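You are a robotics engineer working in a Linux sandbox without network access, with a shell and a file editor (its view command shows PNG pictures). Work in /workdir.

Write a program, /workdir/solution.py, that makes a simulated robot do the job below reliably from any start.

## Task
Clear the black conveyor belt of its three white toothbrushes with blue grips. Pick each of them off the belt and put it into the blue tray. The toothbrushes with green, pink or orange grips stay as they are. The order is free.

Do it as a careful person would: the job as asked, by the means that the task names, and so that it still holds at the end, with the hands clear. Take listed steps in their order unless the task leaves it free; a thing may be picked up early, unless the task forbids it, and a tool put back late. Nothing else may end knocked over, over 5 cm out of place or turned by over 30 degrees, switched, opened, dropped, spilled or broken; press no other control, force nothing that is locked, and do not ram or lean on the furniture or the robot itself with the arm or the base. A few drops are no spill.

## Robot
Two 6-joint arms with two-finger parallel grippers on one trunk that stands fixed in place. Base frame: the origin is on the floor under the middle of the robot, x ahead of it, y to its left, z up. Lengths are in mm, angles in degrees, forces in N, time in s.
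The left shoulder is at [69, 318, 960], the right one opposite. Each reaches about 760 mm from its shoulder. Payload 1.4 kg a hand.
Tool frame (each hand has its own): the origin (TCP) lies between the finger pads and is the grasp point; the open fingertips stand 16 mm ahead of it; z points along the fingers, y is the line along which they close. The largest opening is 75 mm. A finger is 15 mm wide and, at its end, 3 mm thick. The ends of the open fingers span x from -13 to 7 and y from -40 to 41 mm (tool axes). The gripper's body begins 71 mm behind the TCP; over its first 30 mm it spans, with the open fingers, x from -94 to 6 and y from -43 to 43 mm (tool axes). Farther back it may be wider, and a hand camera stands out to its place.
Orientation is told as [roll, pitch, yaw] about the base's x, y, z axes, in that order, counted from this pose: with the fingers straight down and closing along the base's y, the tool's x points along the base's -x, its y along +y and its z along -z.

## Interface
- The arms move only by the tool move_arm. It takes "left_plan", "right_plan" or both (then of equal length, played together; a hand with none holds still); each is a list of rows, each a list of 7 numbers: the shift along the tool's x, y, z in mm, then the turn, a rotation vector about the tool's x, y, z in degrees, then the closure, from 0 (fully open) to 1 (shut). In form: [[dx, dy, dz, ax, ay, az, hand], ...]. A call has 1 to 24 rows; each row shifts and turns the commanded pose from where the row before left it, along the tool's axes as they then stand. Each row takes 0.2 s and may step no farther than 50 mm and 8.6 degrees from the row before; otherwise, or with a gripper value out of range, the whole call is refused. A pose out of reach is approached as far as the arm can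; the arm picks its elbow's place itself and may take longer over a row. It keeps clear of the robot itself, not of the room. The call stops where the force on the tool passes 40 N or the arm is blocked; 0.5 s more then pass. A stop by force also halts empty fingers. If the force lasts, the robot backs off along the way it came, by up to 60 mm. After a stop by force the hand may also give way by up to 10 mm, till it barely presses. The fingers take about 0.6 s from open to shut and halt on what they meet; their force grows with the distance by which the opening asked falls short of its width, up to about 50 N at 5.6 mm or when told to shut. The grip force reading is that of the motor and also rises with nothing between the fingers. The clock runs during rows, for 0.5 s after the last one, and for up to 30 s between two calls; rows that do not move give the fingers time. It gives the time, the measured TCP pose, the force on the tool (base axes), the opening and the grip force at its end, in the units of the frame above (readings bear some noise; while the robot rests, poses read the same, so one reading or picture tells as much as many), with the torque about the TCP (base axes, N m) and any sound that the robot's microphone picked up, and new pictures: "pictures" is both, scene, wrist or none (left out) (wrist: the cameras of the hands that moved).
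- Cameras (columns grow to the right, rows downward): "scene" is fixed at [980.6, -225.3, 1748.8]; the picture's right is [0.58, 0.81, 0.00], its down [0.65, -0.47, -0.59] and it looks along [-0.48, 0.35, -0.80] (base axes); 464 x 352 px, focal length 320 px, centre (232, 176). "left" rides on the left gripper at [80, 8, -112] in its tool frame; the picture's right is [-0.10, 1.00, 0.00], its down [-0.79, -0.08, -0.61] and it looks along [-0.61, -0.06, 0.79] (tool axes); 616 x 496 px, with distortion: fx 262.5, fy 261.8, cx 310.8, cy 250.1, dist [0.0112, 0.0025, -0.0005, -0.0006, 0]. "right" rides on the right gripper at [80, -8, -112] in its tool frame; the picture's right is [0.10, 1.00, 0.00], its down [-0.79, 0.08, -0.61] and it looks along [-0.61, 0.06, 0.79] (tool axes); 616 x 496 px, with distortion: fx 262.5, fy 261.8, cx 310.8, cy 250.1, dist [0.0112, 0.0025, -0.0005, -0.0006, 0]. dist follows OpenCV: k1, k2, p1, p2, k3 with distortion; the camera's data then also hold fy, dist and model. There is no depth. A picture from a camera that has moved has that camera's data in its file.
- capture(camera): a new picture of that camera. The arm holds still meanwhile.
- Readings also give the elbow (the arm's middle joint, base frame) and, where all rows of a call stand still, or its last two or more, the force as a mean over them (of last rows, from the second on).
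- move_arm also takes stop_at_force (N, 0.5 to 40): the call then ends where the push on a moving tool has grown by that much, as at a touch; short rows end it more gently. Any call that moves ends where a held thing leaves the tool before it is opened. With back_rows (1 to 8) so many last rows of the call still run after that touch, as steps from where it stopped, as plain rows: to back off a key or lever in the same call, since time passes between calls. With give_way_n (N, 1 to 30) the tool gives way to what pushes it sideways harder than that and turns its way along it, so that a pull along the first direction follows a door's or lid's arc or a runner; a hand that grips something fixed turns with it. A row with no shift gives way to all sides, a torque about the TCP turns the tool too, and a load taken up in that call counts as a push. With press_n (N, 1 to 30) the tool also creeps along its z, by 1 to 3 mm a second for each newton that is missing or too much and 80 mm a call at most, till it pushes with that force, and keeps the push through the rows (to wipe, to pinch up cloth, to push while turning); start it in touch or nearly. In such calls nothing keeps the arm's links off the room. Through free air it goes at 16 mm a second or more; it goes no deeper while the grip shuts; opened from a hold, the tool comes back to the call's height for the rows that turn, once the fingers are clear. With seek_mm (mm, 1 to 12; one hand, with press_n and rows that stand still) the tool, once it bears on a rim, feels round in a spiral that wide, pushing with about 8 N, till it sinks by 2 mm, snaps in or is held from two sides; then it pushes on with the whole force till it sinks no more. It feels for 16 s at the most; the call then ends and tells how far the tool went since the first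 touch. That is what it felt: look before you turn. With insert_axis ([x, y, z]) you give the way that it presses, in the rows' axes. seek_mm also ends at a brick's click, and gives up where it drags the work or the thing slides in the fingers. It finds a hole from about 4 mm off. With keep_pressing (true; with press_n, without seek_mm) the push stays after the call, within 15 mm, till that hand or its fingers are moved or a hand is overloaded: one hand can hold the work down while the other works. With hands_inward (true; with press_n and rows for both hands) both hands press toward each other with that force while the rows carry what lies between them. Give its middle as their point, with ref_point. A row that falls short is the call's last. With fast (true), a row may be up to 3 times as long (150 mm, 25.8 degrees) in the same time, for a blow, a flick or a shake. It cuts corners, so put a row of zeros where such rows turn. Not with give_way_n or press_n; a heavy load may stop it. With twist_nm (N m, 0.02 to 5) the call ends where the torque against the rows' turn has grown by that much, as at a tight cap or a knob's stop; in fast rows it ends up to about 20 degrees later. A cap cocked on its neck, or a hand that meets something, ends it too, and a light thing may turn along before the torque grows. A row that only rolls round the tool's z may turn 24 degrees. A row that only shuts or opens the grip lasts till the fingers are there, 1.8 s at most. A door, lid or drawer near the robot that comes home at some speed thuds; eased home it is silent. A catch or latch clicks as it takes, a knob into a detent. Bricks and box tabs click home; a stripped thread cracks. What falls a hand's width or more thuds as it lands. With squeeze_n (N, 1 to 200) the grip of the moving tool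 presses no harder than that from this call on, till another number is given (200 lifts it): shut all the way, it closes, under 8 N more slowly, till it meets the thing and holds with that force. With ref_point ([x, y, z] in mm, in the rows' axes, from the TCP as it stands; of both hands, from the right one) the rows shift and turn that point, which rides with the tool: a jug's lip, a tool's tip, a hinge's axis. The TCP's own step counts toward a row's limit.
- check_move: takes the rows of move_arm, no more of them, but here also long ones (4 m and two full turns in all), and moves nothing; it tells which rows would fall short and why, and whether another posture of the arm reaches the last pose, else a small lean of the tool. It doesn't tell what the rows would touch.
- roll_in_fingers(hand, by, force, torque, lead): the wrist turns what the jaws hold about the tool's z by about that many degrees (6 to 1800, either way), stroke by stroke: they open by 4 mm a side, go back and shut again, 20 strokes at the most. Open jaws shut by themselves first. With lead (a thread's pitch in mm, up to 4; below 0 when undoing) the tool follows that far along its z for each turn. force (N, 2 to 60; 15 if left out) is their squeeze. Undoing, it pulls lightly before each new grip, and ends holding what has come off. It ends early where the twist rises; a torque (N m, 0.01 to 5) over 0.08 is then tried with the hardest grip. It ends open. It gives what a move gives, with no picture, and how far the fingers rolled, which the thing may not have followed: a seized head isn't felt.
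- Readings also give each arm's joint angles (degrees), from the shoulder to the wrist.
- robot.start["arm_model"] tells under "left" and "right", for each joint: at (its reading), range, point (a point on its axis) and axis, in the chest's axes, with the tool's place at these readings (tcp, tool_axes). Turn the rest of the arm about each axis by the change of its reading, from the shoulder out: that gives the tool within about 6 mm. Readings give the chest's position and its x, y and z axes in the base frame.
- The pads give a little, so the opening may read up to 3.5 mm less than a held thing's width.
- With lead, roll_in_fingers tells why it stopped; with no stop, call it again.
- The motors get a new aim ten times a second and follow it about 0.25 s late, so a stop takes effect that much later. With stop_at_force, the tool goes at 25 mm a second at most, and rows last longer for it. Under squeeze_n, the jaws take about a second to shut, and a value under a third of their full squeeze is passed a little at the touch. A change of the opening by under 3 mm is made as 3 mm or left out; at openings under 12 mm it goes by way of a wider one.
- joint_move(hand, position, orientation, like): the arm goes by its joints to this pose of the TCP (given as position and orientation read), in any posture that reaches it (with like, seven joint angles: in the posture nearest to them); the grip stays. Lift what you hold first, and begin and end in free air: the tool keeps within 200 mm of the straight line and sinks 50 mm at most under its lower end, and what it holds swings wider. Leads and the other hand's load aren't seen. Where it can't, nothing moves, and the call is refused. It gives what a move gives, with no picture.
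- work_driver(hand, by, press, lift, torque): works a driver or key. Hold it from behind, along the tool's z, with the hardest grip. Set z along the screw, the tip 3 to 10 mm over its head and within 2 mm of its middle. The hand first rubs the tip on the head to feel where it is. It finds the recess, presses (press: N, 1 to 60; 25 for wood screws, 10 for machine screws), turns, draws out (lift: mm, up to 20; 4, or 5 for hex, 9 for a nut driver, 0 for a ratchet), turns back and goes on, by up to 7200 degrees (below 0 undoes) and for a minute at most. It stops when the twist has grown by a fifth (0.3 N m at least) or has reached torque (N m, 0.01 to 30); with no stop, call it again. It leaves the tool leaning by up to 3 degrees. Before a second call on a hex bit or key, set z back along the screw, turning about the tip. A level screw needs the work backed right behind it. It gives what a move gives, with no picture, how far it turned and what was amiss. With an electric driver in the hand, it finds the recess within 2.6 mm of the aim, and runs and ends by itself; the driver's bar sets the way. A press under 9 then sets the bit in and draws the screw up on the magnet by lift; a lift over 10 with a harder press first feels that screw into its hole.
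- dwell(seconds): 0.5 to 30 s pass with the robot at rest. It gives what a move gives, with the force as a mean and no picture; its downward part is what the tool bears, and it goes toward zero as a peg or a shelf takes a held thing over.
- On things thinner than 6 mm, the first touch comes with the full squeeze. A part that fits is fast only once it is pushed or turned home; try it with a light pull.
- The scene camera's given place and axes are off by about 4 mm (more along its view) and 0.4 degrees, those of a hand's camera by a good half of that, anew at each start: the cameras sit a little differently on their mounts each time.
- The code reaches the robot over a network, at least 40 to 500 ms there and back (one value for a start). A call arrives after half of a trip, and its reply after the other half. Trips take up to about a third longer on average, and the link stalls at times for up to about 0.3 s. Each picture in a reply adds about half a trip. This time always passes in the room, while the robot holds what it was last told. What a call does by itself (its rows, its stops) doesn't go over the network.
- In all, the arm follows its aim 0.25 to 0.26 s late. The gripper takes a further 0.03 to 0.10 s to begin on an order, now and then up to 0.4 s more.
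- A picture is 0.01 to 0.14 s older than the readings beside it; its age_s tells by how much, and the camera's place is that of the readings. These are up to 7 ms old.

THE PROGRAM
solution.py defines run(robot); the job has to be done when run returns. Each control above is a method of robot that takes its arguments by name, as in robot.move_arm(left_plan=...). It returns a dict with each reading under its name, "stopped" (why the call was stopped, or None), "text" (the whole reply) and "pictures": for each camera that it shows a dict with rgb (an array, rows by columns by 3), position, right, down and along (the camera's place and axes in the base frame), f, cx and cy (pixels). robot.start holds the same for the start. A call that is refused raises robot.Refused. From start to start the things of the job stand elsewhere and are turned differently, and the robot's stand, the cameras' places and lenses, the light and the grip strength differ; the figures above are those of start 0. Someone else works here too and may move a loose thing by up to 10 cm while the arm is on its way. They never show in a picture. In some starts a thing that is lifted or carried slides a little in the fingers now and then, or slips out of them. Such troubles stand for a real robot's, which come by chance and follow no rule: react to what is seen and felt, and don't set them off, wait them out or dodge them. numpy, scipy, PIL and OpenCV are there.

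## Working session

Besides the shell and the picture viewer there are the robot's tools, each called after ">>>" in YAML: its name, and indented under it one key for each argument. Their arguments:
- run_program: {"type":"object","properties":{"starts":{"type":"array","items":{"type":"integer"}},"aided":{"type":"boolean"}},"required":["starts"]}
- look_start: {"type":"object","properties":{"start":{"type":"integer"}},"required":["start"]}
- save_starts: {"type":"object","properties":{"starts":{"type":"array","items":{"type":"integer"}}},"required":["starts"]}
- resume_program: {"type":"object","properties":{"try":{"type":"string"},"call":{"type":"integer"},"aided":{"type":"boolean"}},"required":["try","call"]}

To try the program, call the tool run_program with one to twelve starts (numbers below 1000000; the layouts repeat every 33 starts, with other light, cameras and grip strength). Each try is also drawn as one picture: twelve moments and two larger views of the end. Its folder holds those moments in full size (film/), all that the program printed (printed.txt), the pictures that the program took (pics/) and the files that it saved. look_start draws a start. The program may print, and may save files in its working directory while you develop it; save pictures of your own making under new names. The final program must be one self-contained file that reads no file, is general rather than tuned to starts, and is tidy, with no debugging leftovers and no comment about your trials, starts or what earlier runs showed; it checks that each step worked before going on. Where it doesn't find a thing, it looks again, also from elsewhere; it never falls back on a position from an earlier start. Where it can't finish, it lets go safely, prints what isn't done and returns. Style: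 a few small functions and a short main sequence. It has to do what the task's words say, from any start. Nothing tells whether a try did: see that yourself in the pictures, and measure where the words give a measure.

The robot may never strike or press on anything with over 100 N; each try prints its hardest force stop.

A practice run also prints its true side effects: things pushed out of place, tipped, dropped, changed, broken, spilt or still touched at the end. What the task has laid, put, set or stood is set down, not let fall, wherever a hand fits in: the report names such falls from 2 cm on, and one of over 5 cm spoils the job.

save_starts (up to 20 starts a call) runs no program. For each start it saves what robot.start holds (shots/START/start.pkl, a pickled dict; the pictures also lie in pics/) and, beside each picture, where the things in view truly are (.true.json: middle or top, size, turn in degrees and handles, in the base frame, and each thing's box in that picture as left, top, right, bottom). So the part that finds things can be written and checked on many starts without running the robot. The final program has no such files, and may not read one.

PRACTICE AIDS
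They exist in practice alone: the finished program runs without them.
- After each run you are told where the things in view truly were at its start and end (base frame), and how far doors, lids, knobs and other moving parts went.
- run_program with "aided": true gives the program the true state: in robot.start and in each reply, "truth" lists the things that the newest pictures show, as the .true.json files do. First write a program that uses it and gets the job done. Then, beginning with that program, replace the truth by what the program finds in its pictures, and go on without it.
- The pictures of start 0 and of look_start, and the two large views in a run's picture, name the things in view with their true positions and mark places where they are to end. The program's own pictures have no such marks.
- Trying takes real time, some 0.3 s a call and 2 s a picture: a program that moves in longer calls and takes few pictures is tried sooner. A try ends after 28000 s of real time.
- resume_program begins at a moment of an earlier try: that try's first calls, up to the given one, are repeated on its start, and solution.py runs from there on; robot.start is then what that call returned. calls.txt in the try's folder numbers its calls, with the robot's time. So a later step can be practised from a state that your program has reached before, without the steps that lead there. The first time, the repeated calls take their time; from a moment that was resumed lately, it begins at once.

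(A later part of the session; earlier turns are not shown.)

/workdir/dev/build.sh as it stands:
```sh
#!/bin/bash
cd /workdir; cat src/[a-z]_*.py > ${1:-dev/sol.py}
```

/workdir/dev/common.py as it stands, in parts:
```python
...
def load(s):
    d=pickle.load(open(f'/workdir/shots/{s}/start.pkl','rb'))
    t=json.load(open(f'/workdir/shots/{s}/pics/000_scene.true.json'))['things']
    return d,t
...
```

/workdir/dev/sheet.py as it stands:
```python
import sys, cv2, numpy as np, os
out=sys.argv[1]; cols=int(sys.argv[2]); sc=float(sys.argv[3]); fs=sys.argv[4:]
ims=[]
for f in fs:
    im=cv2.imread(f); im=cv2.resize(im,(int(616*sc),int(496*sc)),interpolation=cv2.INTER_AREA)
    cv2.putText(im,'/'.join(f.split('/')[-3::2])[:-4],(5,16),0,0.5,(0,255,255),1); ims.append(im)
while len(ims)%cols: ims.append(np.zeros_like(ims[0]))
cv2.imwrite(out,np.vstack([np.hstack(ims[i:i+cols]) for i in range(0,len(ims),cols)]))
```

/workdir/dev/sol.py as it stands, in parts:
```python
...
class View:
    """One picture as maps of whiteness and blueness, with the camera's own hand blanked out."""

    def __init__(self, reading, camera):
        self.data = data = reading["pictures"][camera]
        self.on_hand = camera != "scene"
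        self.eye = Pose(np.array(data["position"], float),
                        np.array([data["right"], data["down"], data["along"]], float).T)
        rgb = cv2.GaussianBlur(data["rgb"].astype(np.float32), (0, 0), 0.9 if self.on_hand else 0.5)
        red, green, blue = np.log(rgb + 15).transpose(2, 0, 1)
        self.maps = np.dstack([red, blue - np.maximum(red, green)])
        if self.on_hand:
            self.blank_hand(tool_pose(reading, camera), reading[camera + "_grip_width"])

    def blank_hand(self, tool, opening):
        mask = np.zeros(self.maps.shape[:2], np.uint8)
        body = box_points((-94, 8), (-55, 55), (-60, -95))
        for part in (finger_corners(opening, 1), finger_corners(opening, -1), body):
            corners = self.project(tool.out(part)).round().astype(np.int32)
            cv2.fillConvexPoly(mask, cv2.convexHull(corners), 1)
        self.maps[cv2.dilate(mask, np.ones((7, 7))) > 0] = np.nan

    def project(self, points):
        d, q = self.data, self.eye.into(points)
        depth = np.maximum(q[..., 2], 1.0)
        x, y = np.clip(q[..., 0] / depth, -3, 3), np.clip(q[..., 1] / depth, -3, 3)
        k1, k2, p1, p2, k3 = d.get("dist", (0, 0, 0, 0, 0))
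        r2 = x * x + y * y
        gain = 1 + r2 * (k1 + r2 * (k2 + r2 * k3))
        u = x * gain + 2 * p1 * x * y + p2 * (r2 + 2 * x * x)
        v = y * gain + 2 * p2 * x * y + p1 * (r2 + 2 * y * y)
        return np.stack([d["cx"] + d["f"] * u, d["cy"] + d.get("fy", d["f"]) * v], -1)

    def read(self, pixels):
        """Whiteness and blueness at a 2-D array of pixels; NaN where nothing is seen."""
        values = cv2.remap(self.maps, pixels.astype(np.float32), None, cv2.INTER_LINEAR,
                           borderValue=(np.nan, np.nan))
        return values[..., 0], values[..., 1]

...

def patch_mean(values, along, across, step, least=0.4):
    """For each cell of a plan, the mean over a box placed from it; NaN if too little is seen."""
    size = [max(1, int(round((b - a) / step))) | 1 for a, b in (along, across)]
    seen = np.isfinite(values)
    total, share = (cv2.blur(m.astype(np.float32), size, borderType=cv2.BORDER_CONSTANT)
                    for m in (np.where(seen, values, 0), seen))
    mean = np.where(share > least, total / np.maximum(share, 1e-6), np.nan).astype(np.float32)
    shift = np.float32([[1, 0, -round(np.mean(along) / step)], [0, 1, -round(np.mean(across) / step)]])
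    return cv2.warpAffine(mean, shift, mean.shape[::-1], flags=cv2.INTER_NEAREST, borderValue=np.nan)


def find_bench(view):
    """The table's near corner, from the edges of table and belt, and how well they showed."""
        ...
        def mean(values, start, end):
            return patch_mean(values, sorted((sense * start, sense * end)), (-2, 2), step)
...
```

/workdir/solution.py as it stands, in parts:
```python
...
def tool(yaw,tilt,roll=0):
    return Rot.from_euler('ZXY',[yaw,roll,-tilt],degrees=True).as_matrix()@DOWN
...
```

```bash
cd /workdir; python - <<'E'
import pickle
d=pickle.load(open('shots/0/start.pkl','rb'))
for j in d['arm_model']['left'].items() if isinstance(d['arm_model']['left'],dict) else d['arm_model']['left']: print(j)
for s in range(32):
    d=pickle.load(open(f'shots/{s}/start.pkl','rb')); print(s,d['left_position'],d['left_orientation'],d['left_wrist_force'],d['right_position'])
print(pickle.load(open('dev/snap.pkl','rb')))
E
```

```text
('at', [-61.97, 23.12, 0.0, 97.11, 58.31, 89.98, -61.82])
('range', [[-148.0, 173.0], [-88.0, 118.0], [0.0, 0.0], [2.0, 175.0], [-88.0, 88.0], [2.0, 178.0], [-118.0, 118.0]])
('point', [[60.0, 300.0, -40.9], [69.4, 317.6, 0.0], [69.4, 317.6, 0.0], [118.1, 409.2, 242.8], [231.8, 622.7, 171.3], [251.2, 659.2, 98.3], [233.1, 625.1, 62.0]])
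('axis', [[0.0, 0.0, -1.0], [-0.8827, 0.4699, 0.0], [0.0, 0.0, 0.0], [-0.8827, 0.4699, 0.0], [-0.8827, 0.4699, 0.0], [0.4698, 0.8824, 0.0253], [-0.0122, -0.0222, 0.9997]])
('slides', [False, False, False, False, False, False, False])
('tcp', [190.7, 627.9, -69.5])
('tool_axes', [[-0.9999, -0.0024, -0.0122], [-0.0027, 0.9998, 0.0222], [0.0122, 0.0222, -0.9997]])
0 [190.8, 627.8, 890.6] [1.3, -0.7, 0.1] [-1.6, 0.2, 0.0] [396.9, -298.0, 884.4]
1 [158.7, 537.6, 884.3] [-0.5, 0.5, 0.1] [0.5, 0.9, 0.0] [397.6, -300.1, 884.6]
2 [160.6, 542.0, 888.7] [1.2, -0.3, 0.2] [1.3, -0.4, 0.3] [394.8, -303.4, 884.6]
3 [187.1, 546.1, 918.5] [4.1, -6.0, -2.5] [1.7, -1.0, 1.0] [396.8, -300.7, 884.5]
4 [398.1, 301.0, 885.2] [0.4, -0.3, -0.3] [0.0, 0.9, -0.2] [396.3, -301.2, 884.2]
5 [158.5, 537.3, 980.6] [-0.5, 0.6, 0.1] [0.2, -0.1, 0.0] [399.3, -298.2, 884.7]
6 [158.1, 538.1, 981.4] [-0.4, 0.8, 0.2] [0.2, -0.1, -1.4] [397.4, -300.9, 884.3]
7 [157.6, 537.8, 980.9] [-0.4, 0.8, 0.1] [0.3, 0.1, -0.5] [396.8, -299.5, 884.3]
8 [160.7, 538.7, 893.6] [0.3, -0.5, 0.3] [-0.2, 0.7, 0.1] [397.3, -300.0, 884.4]
9 [157.8, 540.5, 888.8] [0.6, 0.0, 0.1] [-0.1, -1.0, 1.2] [397.4, -299.4, 884.3]
10 [191.9, 625.4, 889.8] [0.6, -0.7, -0.2] [0.5, -0.4, -0.1] [397.1, -300.7, 884.5]
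11 [158.2, 537.9, 980.8] [-0.4, 0.7, 0.2] [-0.4, -0.2, -0.2] [396.5, -300.3, 884.5]
12 [160.9, 538.4, 885.2] [-0.3, -0.2, 0.2] [-0.1, 0.4, 0.2] [398.6, -297.5, 884.6]
13 [397.3, 299.5, 885.7] [0.5, -0.2, -0.6] [-0.7, 0.3, -0.3] [399.8, -302.6, 884.5]
14 [157.6, 537.9, 985.6] [-0.4, 0.9, 0.3] [0.4, -0.6, 0.0] [399.3, -302.7, 884.5]
15 [160.3, 540.7, 889.5] [0.9, -0.2, 0.0] [0.3, -0.4, 0.5] [394.3, -302.7, 884.2]
16 [161.1, 538.5, 892.0] [0.3, -0.4, 0.0] [0.1, 0.6, 0.3] [399.0, -299.4, 884.4]
17 [161.2, 538.7, 892.1] [0.2, -0.4, 0.0] [-0.1, -0.6, 0.6] [399.6, -300.6, 887.6]
18 [159.9, 540.2, 888.7] [0.6, -0.1, 0.1] [-0.5, 1.0, 0.0] [394.9, -302.4, 884.9]
19 [157.6, 537.6, 979.8] [-0.3, 0.8, 0.1] [0.7, 0.0, -0.1] [394.1, -299.7, 884.6]
20 [160.0, 539.7, 884.8] [0.1, 0.3, 0.0] [0.3, 0.7, 0.3] [394.4, -300.6, 884.9]
21 [189.2, 615.8, 906.2] [-0.3, 0.3, 0.2] [0.3, -0.2, 0.0] [397.2, -300.5, 884.7]
22 [157.8, 540.1, 888.2] [0.5, 0.0, 0.1] [0.1, -0.8, 0.7] [397.2, -301.0, 884.3]
23 [155.3, 524.7, 895.8] [-2.5, 1.2, -0.1] [0.4, -0.9, 1.0] [398.3, -300.4, 884.7]
24 [159.7, 541.7, 880.9] [0.6, 0.4, -0.3] [-0.5, -0.1, -1.2] [396.7, -302.9, 884.3]
25 [161.6, 538.6, 889.6] [0.4, -0.5, -0.6] [0.3, -0.8, 0.4] [398.5, -299.8, 884.4]
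26 [161.9, 538.4, 887.3] [-0.2, -0.7, -0.5] [0.6, 0.3, -1.2] [399.2, -298.7, 884.7]
27 [158.5, 537.3, 885.8] [0.4, 0.2, -0.6] [0.1, 0.1, -0.2] [397.4, -299.1, 884.3]
28 [156.3, 543.4, 980.8] [-0.3, 1.0, 0.2] [0.2, -0.2, -0.7] [399.6, -299.9, 884.4]
29 [159.2, 539.5, 889.4] [0.0, 0.5, 0.1] [-0.3, -0.6, 0.5] [397.4, -299.9, 884.5]
30 [262.0, 543.3, 919.0] [3.9, -24.6, -8.8] [1.5, -1.0, 0.5] [396.8, -298.7, 884.1]
31 [245.0, 495.2, 921.3] [-8.7, -23.8, -4.0] [0.8, -2.2, 2.3] [397.4, -300.6, 884.5]
{0: (282, 250), 1: (232, 250), 2: (232, 300), 3: (232, 250), 4: (232, 250), 5: (232, 200), 6: (232, 200), 7: (232, 200), 8: (232, 300), 9: (232, 250), 10: (282, 250), 11: (232, 200), 12: (232, 300), 13: (232, 250), 14: (232, 200), 15: (232, 250), 16: (232, 250), 17: (232, 250), 18: (232, 250), 19: (232, 200), 20: (232, 250), 21: (282, 250), 22: (232, 250), 23: (232, 250), 24: (282, 200), 25: (282, 300), 26: (232, 250), 27: (232, 300), 28: (232, 150), 29: (232, 250), 30: (232, 250), 31: (232, 300)}
```

```bash
cd /workdir; cp -r src src_v0; cat > src/a_geometry.py <<'E'
"""Clear the conveyor belt: lay its three blue-grip toothbrushes into the blue tray."""
import itertools
from collections import namedtuple

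import cv2
import numpy as np
from scipy.optimize import least_squares
from scipy.spatial.transform import Rotation

AHEAD, LEFT, UP = np.eye(3)
FLAT = AHEAD + LEFT
BELT_Z, TABLE_Z = 900.0, 830.0
TRAY_HALF, TRAY_FLOOR, TRAY_RIM = np.array([107.5, 85.0]), 4.0, 22.0
BRUSH_HALF = 93.0

# A toothbrush from its cap to its neck: place along it, radius, height of the axis.
PROFILE = np.array([[-87, 5.0, 7.0], [-70, 6.6, 6.9], [-50, 7.1, 6.9], [-25, 6.6, 6.7],
                    [-5, 6.2, 6.6], [12, 6.6, 6.5], [20, 6.1, 6.0], [28, 5.0, 5.3],
                    [38, 4.0, 4.8], [50, 3.3, 4.5], [60, 3.9, 4.0]])

# The fixed furniture, from the table's near corner: along the belt and across it.
BENCH_AXES = np.array([[1, 1, 0], [1, -1, 0]]) / np.sqrt(2)
TABLE_WIDTH = 400.0
BELT_START, BELT_SIDES = 335.0, (-405.0, -155.0)
POST = np.array([272.0, -22.0])

# The arms: where they swing, their links, and the wrist's place in the tool frame.
SHOULDERS = {"left": np.array([60.0, 300.0, 960.0]), "right": np.array([60.0, -300.0, 960.0])}
UPPER_ARM, FOREARM = 264.0, 252.2
WRIST = np.array([-44.1, 0.0, -166.2])
FINGERS_DOWN = np.diag([-1.0, 1.0, -1.0])


class Trouble(Exception):
    """A step did not work out."""


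# ---------------------------------------------------------------- geometry

class Pose(namedtuple("Pose", "p R")):
    """A frame, or an array of frames: the origin, and the axes as columns."""

    def out(self, points):
        return np.einsum("...ij,...j->...i", self.R, points) + self.p

    def into(self, points):
        return (points - self.p) @ self.R

    def then(self, local):
        return Pose(self.out(local.p), self.R @ local.R)

    def inverse(self):
        return Pose(-self.p @ self.R, self.R.T)

    def shifted(self, by):
        return Pose(self.p + by, self.R)

    def turned(self, by, about):
        twist = turn(by)
        return Pose(Pose(about, twist).out(self.p - about), twist @ self.R)

    def take(self, *index):
        return Pose(self.p[index], self.R[index])

    @property
    def heading(self):
        return bearing(self.R[..., 0])


def stack(poses):
    return Pose(*map(np.array, zip(*poses)))


def turn(by):
    flat = Rotation.from_rotvec(np.reshape(by, (-1, 3)), degrees=True)
    return flat.as_matrix().reshape(np.shape(by) + (3,))


def rotvec(matrix):
    return Rotation.from_matrix(matrix).as_rotvec(degrees=True)


def level(point, heading):
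    return Pose(np.array(point, float), turn(np.multiply.outer(heading, UP)))


def way(heading):
    return turn(heading * UP)[:, 0]


def bearing(v):
    return np.degrees(np.arctan2(v[..., 1], v[..., 0]))


def wrap(angle, period=360):
    return (angle + period / 2) % period - period / 2


def length(v):
    return np.linalg.norm(v, axis=-1)


def unit(v):
    return v / length(v)[..., None]


def box_points(*ranges):
    return np.array(list(itertools.product(*ranges)), float)


def tool_pose(reading, hand):
    angles = Rotation.from_euler("xyz", reading[hand + "_orientation"], degrees=True)
    return Pose(np.array(reading[hand + "_position"], float), angles.as_matrix() @ FINGERS_DOWN)


def leaning(point, heading, tilt):
    """The tool at a point, its fingers leaning from straight down toward a heading."""
    return Pose(np.array(point, float), turn(heading * UP) @ turn(-tilt * LEFT) @ FINGERS_DOWN)


def finger_corners(opening, side):
    tip = box_points((-9, 7), (opening / 2, opening / 2 + 3), (16,))
    root = box_points((-66, 8), (opening / 2, opening / 2 + 29), (-64,))
    return np.vstack([tip, root]) * [1, side, 1]
E
python - <<'E'
import re
s=open('/workdir/src/b_vision.py').read()
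a=s.index('    def __init__(self, reading, camera):'); b=s.index('    def project(self')
s=s[:a]+'''    def __init__(self, reading, camera):
        self.data = data = reading["pictures"][camera]
        self.on_hand = camera != "scene"
        self.eye = Pose(np.array(data["position"], float),
                        np.array([data["right"], data["down"], data["along"]], float).T)
        rgb = cv2.GaussianBlur(data["rgb"].astype(np.float32), (0, 0), 0.9 if self.on_hand else 0.5)
        red, green, blue = np.log(rgb + 15).transpose(2, 0, 1)
        self.maps = np.dstack([red, blue - np.maximum(red, green)])
        if self.on_hand:
            self.tool, opening = tool_pose(reading, camera), reading[camera + "_grip_width"]
            body = box_points((-94, 8), (-55, 55), (-60, -95))
            for part in (finger_corners(opening, 1), finger_corners(opening, -1), body):
                self.blank(self.tool.out(part))

    def blank(self, points):
        mask = np.zeros(self.maps.shape[:2], np.uint8)
        cv2.fillConvexPoly(mask, cv2.convexHull(self.project(points).round().astype(np.int32)), 1)
        self.maps[cv2.dilate(mask, np.ones((7, 7))) > 0] = np.nan

    def move_to(self, tool):
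        """Take the picture as made from this pose of the tool."""
        self.eye, self.tool = tool.then(self.tool.inverse().then(self.eye)), tool

'''+s[b:]
a=s.index('def patch_mean')
s=s[:a]+'''def straight_lines(view):
    """A hand picture's straight edges: normals of their planes of sight, middle rays, weights."""
    d = view.data
    grey = cv2.GaussianBlur(cv2.cvtColor(d["rgb"], cv2.COLOR_RGB2GRAY), (0, 0), 0.8)
    ends = cv2.createLineSegmentDetector().detect((255 * (grey / 255) ** 0.6).astype(np.uint8))[0]
    ends = ends.reshape(-1, 2, 2)
    size = length(ends[:, 0] - ends[:, 1])
    keep = (size > 22) & np.isfinite(view.read(ends.mean(1)[None])[0][0])
    lens = np.array([[d["f"], 0, d["cx"]], [0, d["fy"], d["cy"]], [0, 0, 1]])
    ends = cv2.undistortPoints(ends[keep].reshape(-1, 1, 2), lens, np.array(d["dist"]))
    rays = unit(np.insert(ends.reshape(-1, 2, 2), 2, 1, axis=-1)) @ view.eye.R.T
    return unit(np.cross(rays[:, 0], rays[:, 1])), unit(rays.sum(1)), np.minimum(size[keep], 150)


def find_bend(views, shoulder):
    """The turn, in the arm's axes, that sets the pictures' edges square with the furniture."""
    seen = [(level(shoulder, bearing(v.tool.out(WRIST) - shoulder)).R, *straight_lines(v))
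            for v in views]
    weights = np.concatenate([s[3] for s in seen]) / 50

    def misfit(bend, tolerance):
        misses = []
        for arm, normals, rays, _ in seen:
            axes = (np.vstack([BENCH_AXES, UP]) @ turn(arm @ bend)).T
            spread = np.sqrt(np.maximum(1 - (rays @ axes) ** 2, 0.1))
            misses.append((np.degrees(np.abs(normals @ axes)) / spread).min(1) / tolerance)
        m = np.concatenate(misses)
        return np.r_[m * np.sqrt(weights / (1 + m * m)), bend / 8]

    bend = min(box_points(*[np.arange(-9, 10, 1.5)] * 3), key=lambda b: length(misfit(b, 1.5)))
    for tolerance in (1.2, 0.6):
        bend = least_squares(misfit, bend, args=(tolerance,)).x
    return bend


'''+s[a:]
open('/workdir/src/b_vision.py','w').write(s)
E
cat > src/c_motion.py <<'E'


# ---------------------------------------------------------------- moving

class Hand:
    """One arm. Its poses are the true ones: the readings, set right by what its camera saw."""

    def __init__(self, robot, name):
        self.robot, self.name, self.shoulder = robot, name, SHOULDERS[name]
        self.reading, self.aim, self.closure = robot.start, tool_pose(robot.start, name), 0.0
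        self.bend, self.rise = np.zeros(3), 0.0

    def true(self, pose, sense=1):
        wrist = pose.out(WRIST)
        bend = level(wrist, bearing(wrist - self.shoulder)).R @ self.bend
        return pose.turned(sense * bend, wrist).shifted(sense * self.rise * UP)

    def as_read(self, pose):
        return self.true(pose, -1)

    @property
    def pose(self):
        return self.true(tool_pose(self.reading, self.name))

    @property
    def opening(self):
        return self.reading[self.name + "_grip_width"]

    def joints(self, poses):
        """The arm's stretch and the angles of its wrist's pitch and roll at these poses."""
        poses = self.as_read(poses)
        wrist = poses.out(WRIST) - self.shoulder
        outward, fingers = unit(wrist * FLAT), poses.R[..., 2]
        pitch = np.arctan2(np.sum(fingers * outward, -1), -fingers[..., 2])
        out, up = length(wrist * FLAT) - 20 - 74 * np.sin(pitch), wrist[..., 2] + 74 * np.cos(pitch)
        stretch = np.hypot(out, up)
        fold = (FOREARM ** 2 + stretch ** 2 - UPPER_ARM ** 2) / (2 * FOREARM * stretch)
        slope = np.arctan2(up, out) - np.arccos(np.clip(fold, -1, 1))
        back = -np.cos(pitch)[..., None] * outward - np.sin(pitch)[..., None] * UP
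        roll = np.arctan2(np.sum(back * poses.R[..., 1], -1), np.sum(back * poses.R[..., 0], -1))
        return stretch, 76.3 + np.degrees(slope - pitch), np.degrees(roll)

    def station(self, radius, toward, z, tilt):
        return leaning(self.shoulder * FLAT + radius * way(toward) + z * UP, toward, tilt)

    def arc(self, start, end, step):
        """Poses from start to end that swing round the shoulder."""
        swing = wrap(bearing(end.p - self.shoulder) - bearing(start.p - self.shoulder))
        flat = end.turned(-swing * UP, self.shoulder)
        shift, twist = flat.p - start.p, rotvec(flat.R @ start.R.T)
        sweep = np.radians(abs(swing)) * max(length((q.p - self.shoulder) * FLAT) for q in (start, end))
        count = int(max((length(shift) + sweep) / step, (length(twist) + abs(swing)) / 7)) + 1
        return [start.turned(k * twist, start.p).shifted(k * shift).turned(k * swing * UP, self.shoulder)
                for k in np.arange(1, count + 1) / count]

    def send(self, rows):
        for k in range(0, len(rows), 24):
            self.reading = self.robot.move_arm(**{self.name + "_plan": rows[k:k + 24]})
            if self.reading["stopped"]:
                self.aim = tool_pose(self.reading, self.name)
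                raise Trouble(f"the {self.name} hand was stopped: {self.reading['stopped']}")

    def go(self, *targets, step=35):
        rows = []
        for target in targets:
            for pose in self.arc(self.aim, self.as_read(target), step):
                move, self.aim = self.aim.inverse().then(pose), pose
                rows.append([*move.p.tolist(), *rotvec(move.R).tolist(), self.closure])
        self.send(rows)

    def open_to(self, opening):
        self.closure = float(1 - opening / 75)
        self.send([[0.0] * 6 + [self.closure]] * 3)

    def look(self):
        self.reading = self.robot.capture(camera=self.name)
        view = View(self.reading, self.name)
        view.move_to(self.pose)
        return view
E
cat > dev/x_probe.py <<'E'

import pickle
np.set_printoptions(precision=1,suppress=True,linewidth=200)
def run(robot):
    L=Hand(robot,'left'); R=Hand(robot,'right'); log=[]
    def shot(h,tag):
        v=h.look(); log.append((tag,h.name,h.reading)); return v
    L.closure=R.closure=1.0
    L.go(L.pose.shifted(70*UP))
    L.go(L.station(240,35,1020,25)); a=shot(L,'tuckA')
    L.go(L.station(220,-15,1020,25)); b=shot(L,'tuckB')
    L.bend=find_bend([a,b],L.shoulder); print('bend',L.bend,find_bend([a],L.shoulder),find_bend([b],L.shoulder))
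    R.go(R.pose.shifted(40*UP),R.station(240,5,1020,25)); c=shot(R,'tuckA')
    R.go(R.station(240,45,1020,25)); d=shot(R,'tuckB')
    R.bend=find_bend([c,d],R.shoulder); print('bend',R.bend,find_bend([c],R.shoulder),find_bend([d],R.shoulder))
    R.go(R.station(240,0,1020,25))
    corner,_=find_bench(View(robot.start,'scene')); print('corner',BENCH_AXES@corner)
    at=lambda u,v,z: corner+np.array([u,v])@BENCH_AXES+z*UP
    P=at(500,-280,900)-L.shoulder
    L.go(L.station(220,bearing(P),1020,25),L.station(length(P*FLAT)-120,bearing(P),1070,25)); shot(L,'belt')
    if PROBE:
      for u,v in PROBE:
        T=leaning(at(u,v,917.5),45,20)
        L.go(T.shifted(50*UP)); L.go(T.shifted(22*UP)); out=[]
        for h in range(16,-22,-6):
            L.go(T.shifted(h*UP)); out.append(L.pose.p[2]-T.p[2])
        print(u,v,np.array(out),'uv',BENCH_AXES@(L.pose.p-corner),'Fz',L.reading['left_wrist_force'][2])
        if v in(-400,-160): shot(L,'probe')
        L.go(T.shifted(50*UP))
    pickle.dump(log,open('log.pkl','wb'))
PROBE=[(500,v) for v in (-385,-395,-400,-405,-410,-415,-425,-445)]+[(370,-470),(360,-410)]+[(540,v) for v in (-175,-165,-160,-155,-150,-145,-140)]
E
dev/build.sh; cat dev/sol.py dev/x_probe.py > solution.py; python -c "import solution"
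```

```text
(no output)
```

>>> run_program:
  starts: [21]
  aided: true

```text
start 21: the program crashed; ended at 5 s after 3 calls; force stops 0; side effects: none; picture: runs/008_start21/film.png
truly, at the start (base frame, mm): blank toothbrush middle [586.0, 515.0, 909.0], turned 42.0 degrees; blue tray middle [559.0, -22.0, 841.0], turned 63.0 degrees; blank toothbrush middle [509.0, 523.0, 909.0], turned 45.0 degrees; blank toothbrush middle [523.0, 651.0, 909.0], turned 31.0 degrees
truly, at the end (base frame, mm): blank toothbrush middle [586.0, 515.0, 909.0], turned 42.0 degrees; blue tray middle [559.0, -22.0, 841.0], turned 63.0 degrees; blank toothbrush middle [509.0, 523.0, 909.0], turned 45.0 degrees; blank toothbrush middle [523.0, 651.0, 909.0], turned 31.0 degrees
Traceback (most recent call last):
  File "solution.py", line 487, in run
    L.go(L.station(240,35,1020,25)); a=shot(L,'tuckA')
                                       ~~~~^^^^^^^^^^^
  File "solution.py", line 484, in shot
    v=h.look(); log.append((tag,h.name,h.reading)); return v
  File "solution.py", line 475, in look
    view = View(self.reading, self.name)
  File "solution.py", line 140, in __init__
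    self.tool, opening = tool_pose(reading, camera), reading[camera + "_grip_width"]
                         ~~~~~~~~~^^^^^^^^^^^^^^^^^
  File "solution.py", line 112, in tool_pose
    angles = Rotation.from_euler("xyz", reading[hand + "_orientation"], degrees=True)
                                        ~~~~~~~^^^^^^^^^^^^^^^^^^^^^^^
KeyError: 'left_orientation'
```

```bash
cd /workdir; python - <<'E'
s=open('src/c_motion.py').read()
s=s.replace('''    def send(self, rows):
        for k in range(0, len(rows), 24):
            self.reading = self.robot.move_arm(**{self.name + "_plan": rows[k:k + 24]})
''','''    def send(self, rows, **options):
        for k in range(0, len(rows), 24):
            self.reading = self.robot.move_arm(**{self.name + "_plan": rows[k:k + 24]}, **options)
''')
s=s.replace('''        self.reading = self.robot.capture(camera=self.name)
''','''        self.send([[0.0] * 6 + [self.closure]], pictures="wrist")
''')
open('src/c_motion.py','w').write(s)
E
dev/build.sh; cat dev/sol.py dev/x_probe.py > solution.py; python -c "import solution"
```

```text
(no output)
```

>>> run_program:
  starts: [21]
  aided: true

```text
start 21: the program ran to its end; ended at 200 s after 184 calls; force stops 0; side effects: none; picture: runs/009_start21/film.png
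truly, at the start (base frame, mm): blank toothbrush middle [586.0, 515.0, 909.0], turned 42.0 degrees; blue tray middle [559.0, -22.0, 841.0], turned 63.0 degrees; blank toothbrush middle [509.0, 523.0, 909.0], turned 45.0 degrees; blank toothbrush middle [523.0, 651.0, 909.0], turned 31.0 degrees
truly, at the end (base frame, mm): blank toothbrush middle [586.0, 515.0, 909.0], turned 42.0 degrees; blue tray middle [559.0, -22.0, 841.0], turned 63.0 degrees; blank toothbrush middle [511.0, 523.0, 909.0], turned 53.0 degrees; blank toothbrush middle [514.0, 665.0, 908.0], turned 41.0 degrees; blank orange-grip toothbrush middle [712.0, 323.0, 843.0], turned 134.0 degrees; blank pink-grip toothbrush middle [688.0, 294.0, 843.0], turned 135.0 degrees; grey tray middle [672.0, 283.0, 841.0], turned 45.0 degrees; blank green-grip toothbrush middle [657.0, 271.0, 843.0], turned 135.0 degrees; pen middle [778.0, 368.0, 835.0], turned 129.0 degrees; pen middle [815.0, 426.0, 835.0], turned 142.0 degrees; pen middle [849.0, 481.0, 835.0], turned 125.0 degrees
bend [ 1.3  4.1 -1.7] [ 1.3  4.1 -1.7] [ 2.2  3.7 -1.5]
bend [-1.5  1.1  1.4] [-1.   0.8  1.4] [-1.7  0.9  1.5]
corner [282. 247.]
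500 -385 [19.9 19.3 15.8  9.6  8.5  8.8  8.1] uv [ 489.9 -379.3] Fz 7.8
500 -395 [19.1 11.7  9.5  9.1  8.8  8.6  8.1] uv [ 488.2 -386.4] Fz 8.9
500 -400 [19.7 11.7  9.8  9.2  9.1  8.3  8. ] uv [ 488.7 -393.5] Fz 8.3
500 -405 [23.  10.4  9.8  9.2  9.   8.5  8. ] uv [ 489.5 -398.2] Fz 10.3
500 -410 [15.4 10.2  9.7  9.2  8.8  8.7  8.1] uv [ 488.8 -403.1] Fz 8.7
500 -415 [17.1 10.1  9.7  9.4  9.   8.3  8. ] uv [ 489.  -408.1] Fz 8.9
500 -425 [16.  10.6 10.   9.4  9.1  8.8  8.2] uv [ 490.5 -418.3] Fz 9.5
500 -445 [ 15.3   8.    2.4  -4.6  -8.1 -15.6 -21.5] uv [ 490.8 -438.5] Fz 1.1
370 -470 [22.3 17.5 12.   7.8  6.   5.6  5.3] uv [ 362.1 -465.3] Fz 10.2
360 -410 [21.5 16.6 11.5  7.   6.6  6.4  6.1] uv [ 352.9 -407.5] Fz 13.0
540 -175 [13.1  8.5  8.   7.8  7.4  6.7  6.3] uv [ 471.9 -277.4] Fz 10.3
540 -165 [21.8 17.2 17.1 16.3 15.8 15.  14.8] uv [ 472.  -268.2] Fz 11.3
540 -160 [10.6  7.7  7.4  6.9  6.6  6.1  5.7] uv [ 470.9 -263.2] Fz 11.7
540 -155 [9.6 7.9 7.5 7.  6.5 5.9 5.6] uv [ 471.3 -258.4] Fz 11.2
540 -150 [8.5 8.2 7.4 6.8 6.7 6.1 5.4] uv [ 468.  -254.1] Fz 10.4
540 -145 [10.1  8.   7.4  6.9  6.4  6.   5.6] uv [ 469.2 -253.7] Fz 10.6
540 -140 [8.1 7.3 7.2 7.  6.5 6.  5.4] uv [ 468.2 -249.1] Fz 11.9
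```

```bash
cd /workdir; ls runs/009_start21/pics | grep png; python dev/sheet.py /tmp/o.png 3 1 $(ls runs/009_start21/pics/*.png | grep -v '/000' | head -6)
```

```text
000_left.png
000_right.png
000_scene.png
003_left.png
006_left.png
009_right.png
011_right.png
015_left.png
051_left.png
168_left.png
```

View /tmp/o.png

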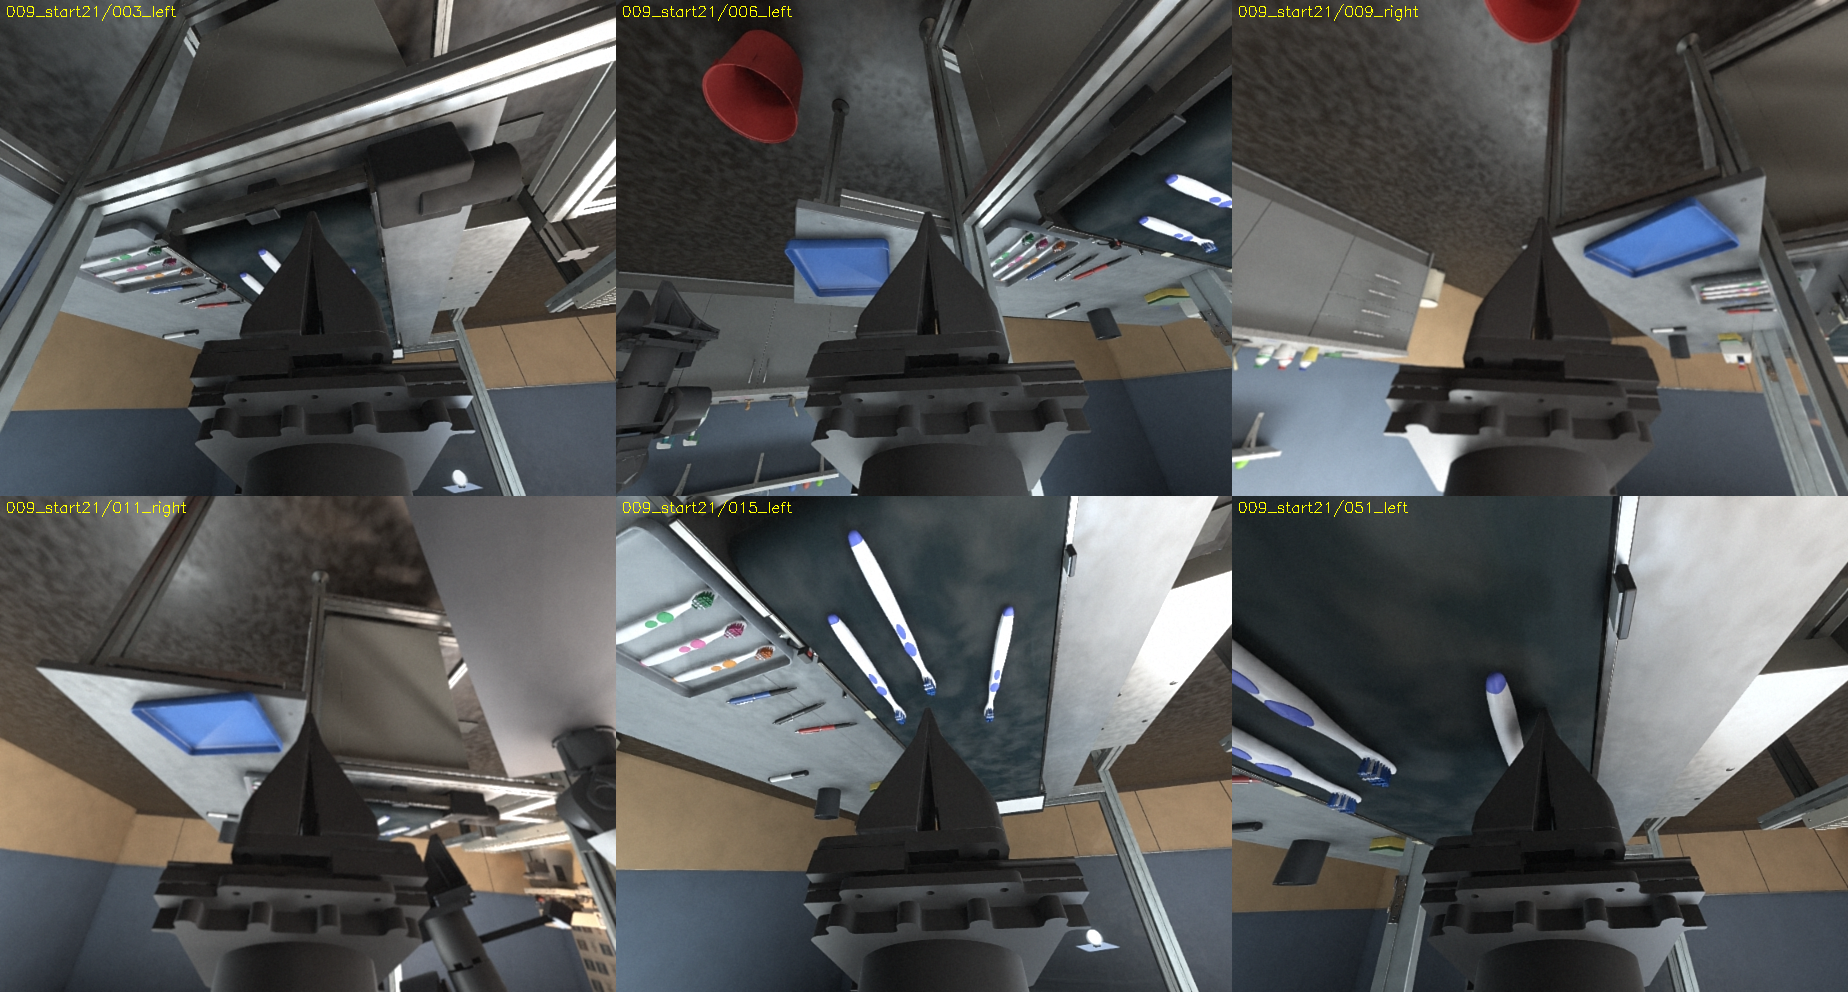

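```bash
cd /workdir; python - <<'E'
s=open('src/c_motion.py').read()
s=s.replace('''    def arc(self''','''    def eased(self, pose):
        """The pose, drawn toward the shoulder as far as the arm needs to reach it with ease."""
        inward = unit((self.shoulder - pose.p) * FLAT)
        poses = Pose(pose.p + np.outer(np.arange(0, 300, 5), inward), np.tile(pose.R, (60, 1, 1)))
        return poses.take(np.argmax(self.joints(poses)[0] < 495))

    def arc(self''')
open('src/c_motion.py','w').write(s)
E
cat > dev/x_survey.py <<'E'

import pickle
np.set_printoptions(precision=1,suppress=True,linewidth=200)
def run(robot):
    L=Hand(robot,'left'); R=Hand(robot,'right'); log=[('start','scene',robot.start)]
    def shot(h,tag):
        v=h.look(); log.append((tag,h.name,h.reading)); return v
    L.closure=R.closure=1.0
    L.go(L.pose.shifted(70*UP))
    L.go(L.station(240,35,1040,25)); a=shot(L,'tuckA')
    L.go(L.station(220,-10,1040,25)); b=shot(L,'tuckB')
    L.bend=find_bend([a,b],L.shoulder)
    corner,_=find_bench(View(robot.start,'scene'))
    at=lambda u,v,z: corner+np.array([u,v])@BENCH_AXES+z*UP
    def viewpoint(h,P): return h.eased(h.station(length((P-h.shoulder)*FLAT)-120,bearing(P-h.shoulder),P[2]+170,25))
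    P=at(500,-280,900)
    L.go(L.station(220,bearing(P-L.shoulder),1020,25),viewpoint(L,P)); shot(L,'belt')
    T=np.array([t for t in robot.start['truth'] if t['name']=='blue tray'][0]['centre'])*FLAT+830*UP
    L.go(L.station(220,bearing(P-L.shoulder),1020,25),L.station(220,bearing(T-L.shoulder),1020,25),viewpoint(L,T)); shot(L,'tray')
    L.go(L.station(220,bearing(T-L.shoulder),1020,25),L.station(220,30,1020,25))
    R.go(R.pose.shifted(40*UP),R.station(240,5,1040,25)); c=shot(R,'tuckA')
    R.go(R.station(240,45,1040,25)); d=shot(R,'tuckB')
    R.bend=find_bend([c,d],R.shoulder)
    R.go(viewpoint(R,T)); shot(R,'tray')
    pickle.dump(log,open('log.pkl','wb'))
E
dev/build.sh; cat dev/sol.py dev/x_survey.py > solution.py; python -c "import solution"
```

```text
(no output)
```

>>> run_program:
  starts: [0,4,8,13,18,19,25,28,30,31,5,29]
  aided: true

```text
start 0: the program ran to its end; ended at 38 s after 16 calls; force stops 0; side effects: none; picture: runs/010_start0/film.png
truly, at the start (base frame, mm): blank toothbrush middle [552.0, 481.0, 909.0], turned 45.0 degrees; blue tray middle [705.0, -73.0, 841.0], turned -117.0 degrees; blank toothbrush middle [515.0, 528.0, 909.0], turned -150.0 degrees; blank toothbrush middle [436.0, 622.0, 909.0], turned 59.0 degrees
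truly, at the end (base frame, mm): blank toothbrush middle [552.0, 481.0, 909.0], turned 45.0 degrees; blue tray middle [705.0, -73.0, 841.0], turned -117.0 degrees; blank toothbrush middle [515.0, 528.0, 909.0], turned -150.0 degrees; blank toothbrush middle [436.0, 622.0, 909.0], turned 59.0 degrees

start 4: the program ran to its end; ended at 36 s after 16 calls; force stops 0; side effects: none; picture: runs/010_start4/film.png
truly, at the start (base frame, mm): blank toothbrush middle [516.0, 445.0, 909.0], turned 45.0 degrees; blue tray middle [614.0, -158.0, 841.0], turned 9.0 degrees; blank toothbrush middle [547.0, 537.0, 909.0], turned 46.0 degrees; blank toothbrush middle [507.0, 544.0, 909.0], turned -138.0 degrees; blank green-grip toothbrush middle [686.0, 220.0, 843.0], turned 135.0 degrees; grey tray middle [701.0, 232.0, 841.0], turned 45.0 degrees; blank pink-grip toothbrush middle [717.0, 243.0, 843.0], turned 135.0 degrees; blank orange-grip toothbrush middle [742.0, 272.0, 843.0], turned 134.0 degrees; pen middle [808.0, 317.0, 835.0], turned 129.0 degrees
truly, at the end (base frame, mm): blank toothbrush middle [516.0, 445.0, 909.0], turned 45.0 degrees; blue tray middle [614.0, -158.0, 841.0], turned 9.0 degrees; blank toothbrush middle [547.0, 537.0, 909.0], turned 46.0 degrees; blank toothbrush middle [507.0, 544.0, 909.0], turned -138.0 degrees

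start 8: the program ran to its end; ended at 33 s after 16 calls; force stops 0; side effects: none; picture: runs/010_start8/film.png
truly, at the start (base frame, mm): blank toothbrush middle [576.0, 394.0, 909.0], turned -131.0 degrees; blue tray middle [694.0, -82.0, 841.0], turned 101.0 degrees; blank toothbrush middle [501.0, 457.0, 909.0], turned 31.0 degrees; blank toothbrush middle [486.0, 555.0, 909.0], turned 39.0 degrees
truly, at the end (base frame, mm): blank toothbrush middle [576.0, 394.0, 909.0], turned -131.0 degrees; blue tray middle [694.0, -82.0, 841.0], turned 101.0 degrees; blank toothbrush middle [501.0, 457.0, 909.0], turned 31.0 degrees; blank toothbrush middle [486.0, 555.0, 909.0], turned 39.0 degrees
truly, parts that move: printer power switch turns from -12 (shut) to 12 (open) degrees: 12 at the start, 12 to 12 on the way, 12 at the end; printer-side guard door turns from 0 (shut) to 100 (open) degrees: 100 at the start, 100 to 100 on the way, 100 at the end

start 13: the program ran to its end; ended at 31 s after 16 calls; force stops 0; side effects: none; picture: runs/010_start13/film.png
truly, at the start (base frame, mm): blank toothbrush middle [509.0, 438.0, 909.0], turned -120.0 degrees; blue tray middle [509.0, 11.0, 841.0], turned -28.0 degrees; blank toothbrush middle [474.0, 488.0, 909.0], turned 45.0 degrees; blank toothbrush middle [400.0, 550.0, 909.0], turned -95.0 degrees; blank green-grip toothbrush middle [622.0, 236.0, 843.0], turned 135.0 degrees; grey tray middle [637.0, 248.0, 841.0], turned 45.0 degrees; blank pink-grip toothbrush middle [653.0, 259.0, 843.0], turned 135.0 degrees; blank orange-grip toothbrush middle [678.0, 288.0, 843.0], turned 134.0 degrees
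truly, at the end (base frame, mm): blank toothbrush middle [509.0, 438.0, 909.0], turned -120.0 degrees; blue tray middle [509.0, 11.0, 841.0], turned -28.0 degrees; blank toothbrush middle [474.0, 488.0, 909.0], turned 45.0 degrees; blank toothbrush middle [400.0, 550.0, 909.0], turned -95.0 degrees; blank green-grip toothbrush middle [622.0, 236.0, 843.0], turned 135.0 degrees; grey tray middle [637.0, 248.0, 841.0], turned 45.0 degrees; blank pink-grip toothbrush middle [653.0, 259.0, 843.0], turned 135.0 degrees

start 18: the program ran to its end; ended at 32 s after 16 calls; force stops 0; side effects: none; picture: runs/010_start18/film.png
truly, at the start (base frame, mm): blank toothbrush middle [510.0, 439.0, 909.0], turned 50.0 degrees; blue tray middle [578.0, 15.0, 841.0], turned 47.0 degrees; blank toothbrush middle [498.0, 488.0, 909.0], turned -136.0 degrees; blank toothbrush middle [383.0, 564.0, 909.0], turned -123.0 degrees
truly, at the end (base frame, mm): blank toothbrush middle [510.0, 439.0, 909.0], turned 50.0 degrees; blue tray middle [578.0, 15.0, 841.0], turned 47.0 degrees; blank toothbrush middle [498.0, 488.0, 909.0], turned -136.0 degrees; blank toothbrush middle [383.0, 564.0, 909.0], turned -123.0 degrees; blank green-grip toothbrush middle [623.0, 283.0, 843.0], turned 135.0 degrees; grey tray middle [639.0, 295.0, 841.0], turned 45.0 degrees; blank pink-grip toothbrush middle [654.0, 306.0, 843.0], turned 135.0 degrees

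start 19: the program ran to its end; ended at 31 s after 16 calls; force stops 0; side effects: none; picture: runs/010_start19/film.png
truly, at the start (base frame, mm): blank toothbrush middle [489.0, 466.0, 909.0], turned 42.0 degrees; blue tray middle [441.0, 13.0, 841.0], turned 18.0 degrees; blank toothbrush middle [463.0, 544.0, 909.0], turned -137.0 degrees; blank toothbrush middle [411.0, 579.0, 909.0], turned -117.0 degrees
truly, at the end (base frame, mm): blank toothbrush middle [489.0, 466.0, 909.0], turned 42.0 degrees; blue tray middle [441.0, 13.0, 841.0], turned 18.0 degrees; blank toothbrush middle [463.0, 544.0, 909.0], turned -137.0 degrees; blank toothbrush middle [411.0, 579.0, 909.0], turned -117.0 degrees; blank green-grip toothbrush middle [578.0, 263.0, 843.0], turned 135.0 degrees; grey tray middle [593.0, 275.0, 841.0], turned 45.0 degrees; blank pink-grip toothbrush middle [609.0, 286.0, 843.0], turned 135.0 degrees; blank orange-grip toothbrush middle [634.0, 315.0, 843.0], turned 134.0 degrees

start 25: the program ran to its end; ended at 43 s after 17 calls; force stops 0; side effects: none; picture: runs/010_start25/film.png
truly, at the start (base frame, mm): blank toothbrush middle [632.0, 478.0, 909.0], turned 67.0 degrees; blue tray middle [667.0, -56.0, 841.0], turned 144.0 degrees; blank toothbrush middle [547.0, 504.0, 909.0], turned -126.0 degrees; blank toothbrush middle [493.0, 590.0, 909.0], turned 29.0 degrees
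truly, at the end (base frame, mm): blank toothbrush middle [632.0, 478.0, 909.0], turned 67.0 degrees; blue tray middle [667.0, -56.0, 841.0], turned 144.0 degrees; blank toothbrush middle [547.0, 504.0, 909.0], turned -126.0 degrees; blank toothbrush middle [493.0, 590.0, 909.0], turned 29.0 degrees
truly, parts that move: printer-side guard door turns from 0 (shut) to 100 (open) degrees: 100 at the start, 100 to 100 on the way, 100 at the end

start 28: the program ran to its end; ended at 32 s after 16 calls; force stops 0; side effects: none; picture: runs/010_start28/film.png
truly, at the start (base frame, mm): blank toothbrush middle [445.0, 516.0, 909.0], turned 45.0 degrees; blue tray middle [482.0, 83.0, 841.0], turned -169.0 degrees; blank toothbrush middle [408.0, 548.0, 909.0], turned -127.0 degrees; blank toothbrush middle [396.0, 615.0, 909.0], turned -135.0 degrees
truly, at the end (base frame, mm): blank toothbrush middle [445.0, 516.0, 909.0], turned 45.0 degrees; blue tray middle [482.0, 83.0, 841.0], turned -169.0 degrees; blank toothbrush middle [408.0, 548.0, 909.0], turned -127.0 degrees; blank toothbrush middle [396.0, 615.0, 909.0], turned -135.0 degrees; blank green-grip toothbrush middle [607.0, 299.0, 843.0], turned 135.0 degrees; grey tray middle [622.0, 311.0, 841.0], turned 45.0 degrees; blank pink-grip toothbrush middle [638.0, 322.0, 843.0], turned 135.0 degrees; blank orange-grip toothbrush middle [663.0, 351.0, 843.0], turned 134.0 degrees

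start 30: the program ran to its end; ended at 30 s after 16 calls; force stops 0; side effects: none; picture: runs/010_start30/film.png
truly, at the start (base frame, mm): blank toothbrush middle [516.0, 445.0, 909.0], turned 45.0 degrees; blue tray middle [506.0, 26.0, 841.0], turned 153.0 degrees; blank toothbrush middle [506.0, 534.0, 909.0], turned -131.0 degrees; blank toothbrush middle [520.0, 624.0, 909.0], turned 45.0 degrees
truly, at the end (base frame, mm): blank toothbrush middle [516.0, 445.0, 909.0], turned 45.0 degrees; blue tray middle [506.0, 26.0, 841.0], turned 153.0 degrees; blank toothbrush middle [506.0, 534.0, 909.0], turned -131.0 degrees; blank toothbrush middle [520.0, 624.0, 909.0], turned 45.0 degrees; blank green-grip toothbrush middle [689.0, 217.0, 843.0], turned 135.0 degrees; grey tray middle [704.0, 229.0, 841.0], turned 45.0 degrees

start 31: the program ran to its end; ended at 32 s after 16 calls; force stops 0; side effects: none; picture: runs/010_start31/film.png
truly, at the start (base frame, mm): blank toothbrush middle [552.0, 410.0, 909.0], turned 45.0 degrees; blue tray middle [588.0, -55.0, 841.0], turned -9.0 degrees; blank toothbrush middle [509.0, 453.0, 909.0], turned 45.0 degrees; blank toothbrush middle [484.0, 567.0, 909.0], turned -161.0 degrees
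truly, at the end (base frame, mm): blank toothbrush middle [552.0, 410.0, 909.0], turned 45.0 degrees; blue tray middle [588.0, -55.0, 841.0], turned -9.0 degrees; blank toothbrush middle [509.0, 453.0, 909.0], turned 45.0 degrees; blank toothbrush middle [484.0, 567.0, 909.0], turned -161.0 degrees

start 5: the program ran to its end; ended at 35 s after 16 calls; force stops 0; side effects: none; picture: runs/010_start5/film.png
truly, at the start (base frame, mm): blank toothbrush middle [494.0, 474.0, 909.0], turned -151.0 degrees; blue tray middle [624.0, -55.0, 841.0], turned 7.0 degrees; blank toothbrush middle [473.0, 532.0, 909.0], turned 46.0 degrees; blank toothbrush middle [379.0, 574.0, 909.0], turned 37.0 degrees
truly, at the end (base frame, mm): blank toothbrush middle [494.0, 474.0, 909.0], turned -151.0 degrees; blue tray middle [624.0, -55.0, 841.0], turned 7.0 degrees; blank toothbrush middle [473.0, 532.0, 909.0], turned 46.0 degrees; blank toothbrush middle [379.0, 574.0, 909.0], turned 37.0 degrees; blank green-grip toothbrush middle [650.0, 257.0, 843.0], turned 135.0 degrees; grey tray middle [665.0, 269.0, 841.0], turned 45.0 degrees; blank pink-grip toothbrush middle [680.0, 280.0, 843.0], turned 135.0 degrees

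start 29: the program ran to its end; ended at 35 s after 16 calls; force stops 0; side effects: none; picture: runs/010_start29/film.png
truly, at the start (base frame, mm): blank toothbrush middle [536.0, 462.0, 909.0], turned -145.0 degrees; blue tray middle [619.0, -144.0, 841.0], turned 7.0 degrees; blank toothbrush middle [458.0, 501.0, 909.0], turned -128.0 degrees; blank toothbrush middle [438.0, 602.0, 909.0], turned 74.0 degrees
truly, at the end (base frame, mm): blank toothbrush middle [536.0, 462.0, 909.0], turned -145.0 degrees; blue tray middle [619.0, -144.0, 841.0], turned 7.0 degrees; blank toothbrush middle [458.0, 501.0, 909.0], turned -128.0 degrees; blank toothbrush middle [438.0, 602.0, 909.0], turned 74.0 degrees
```

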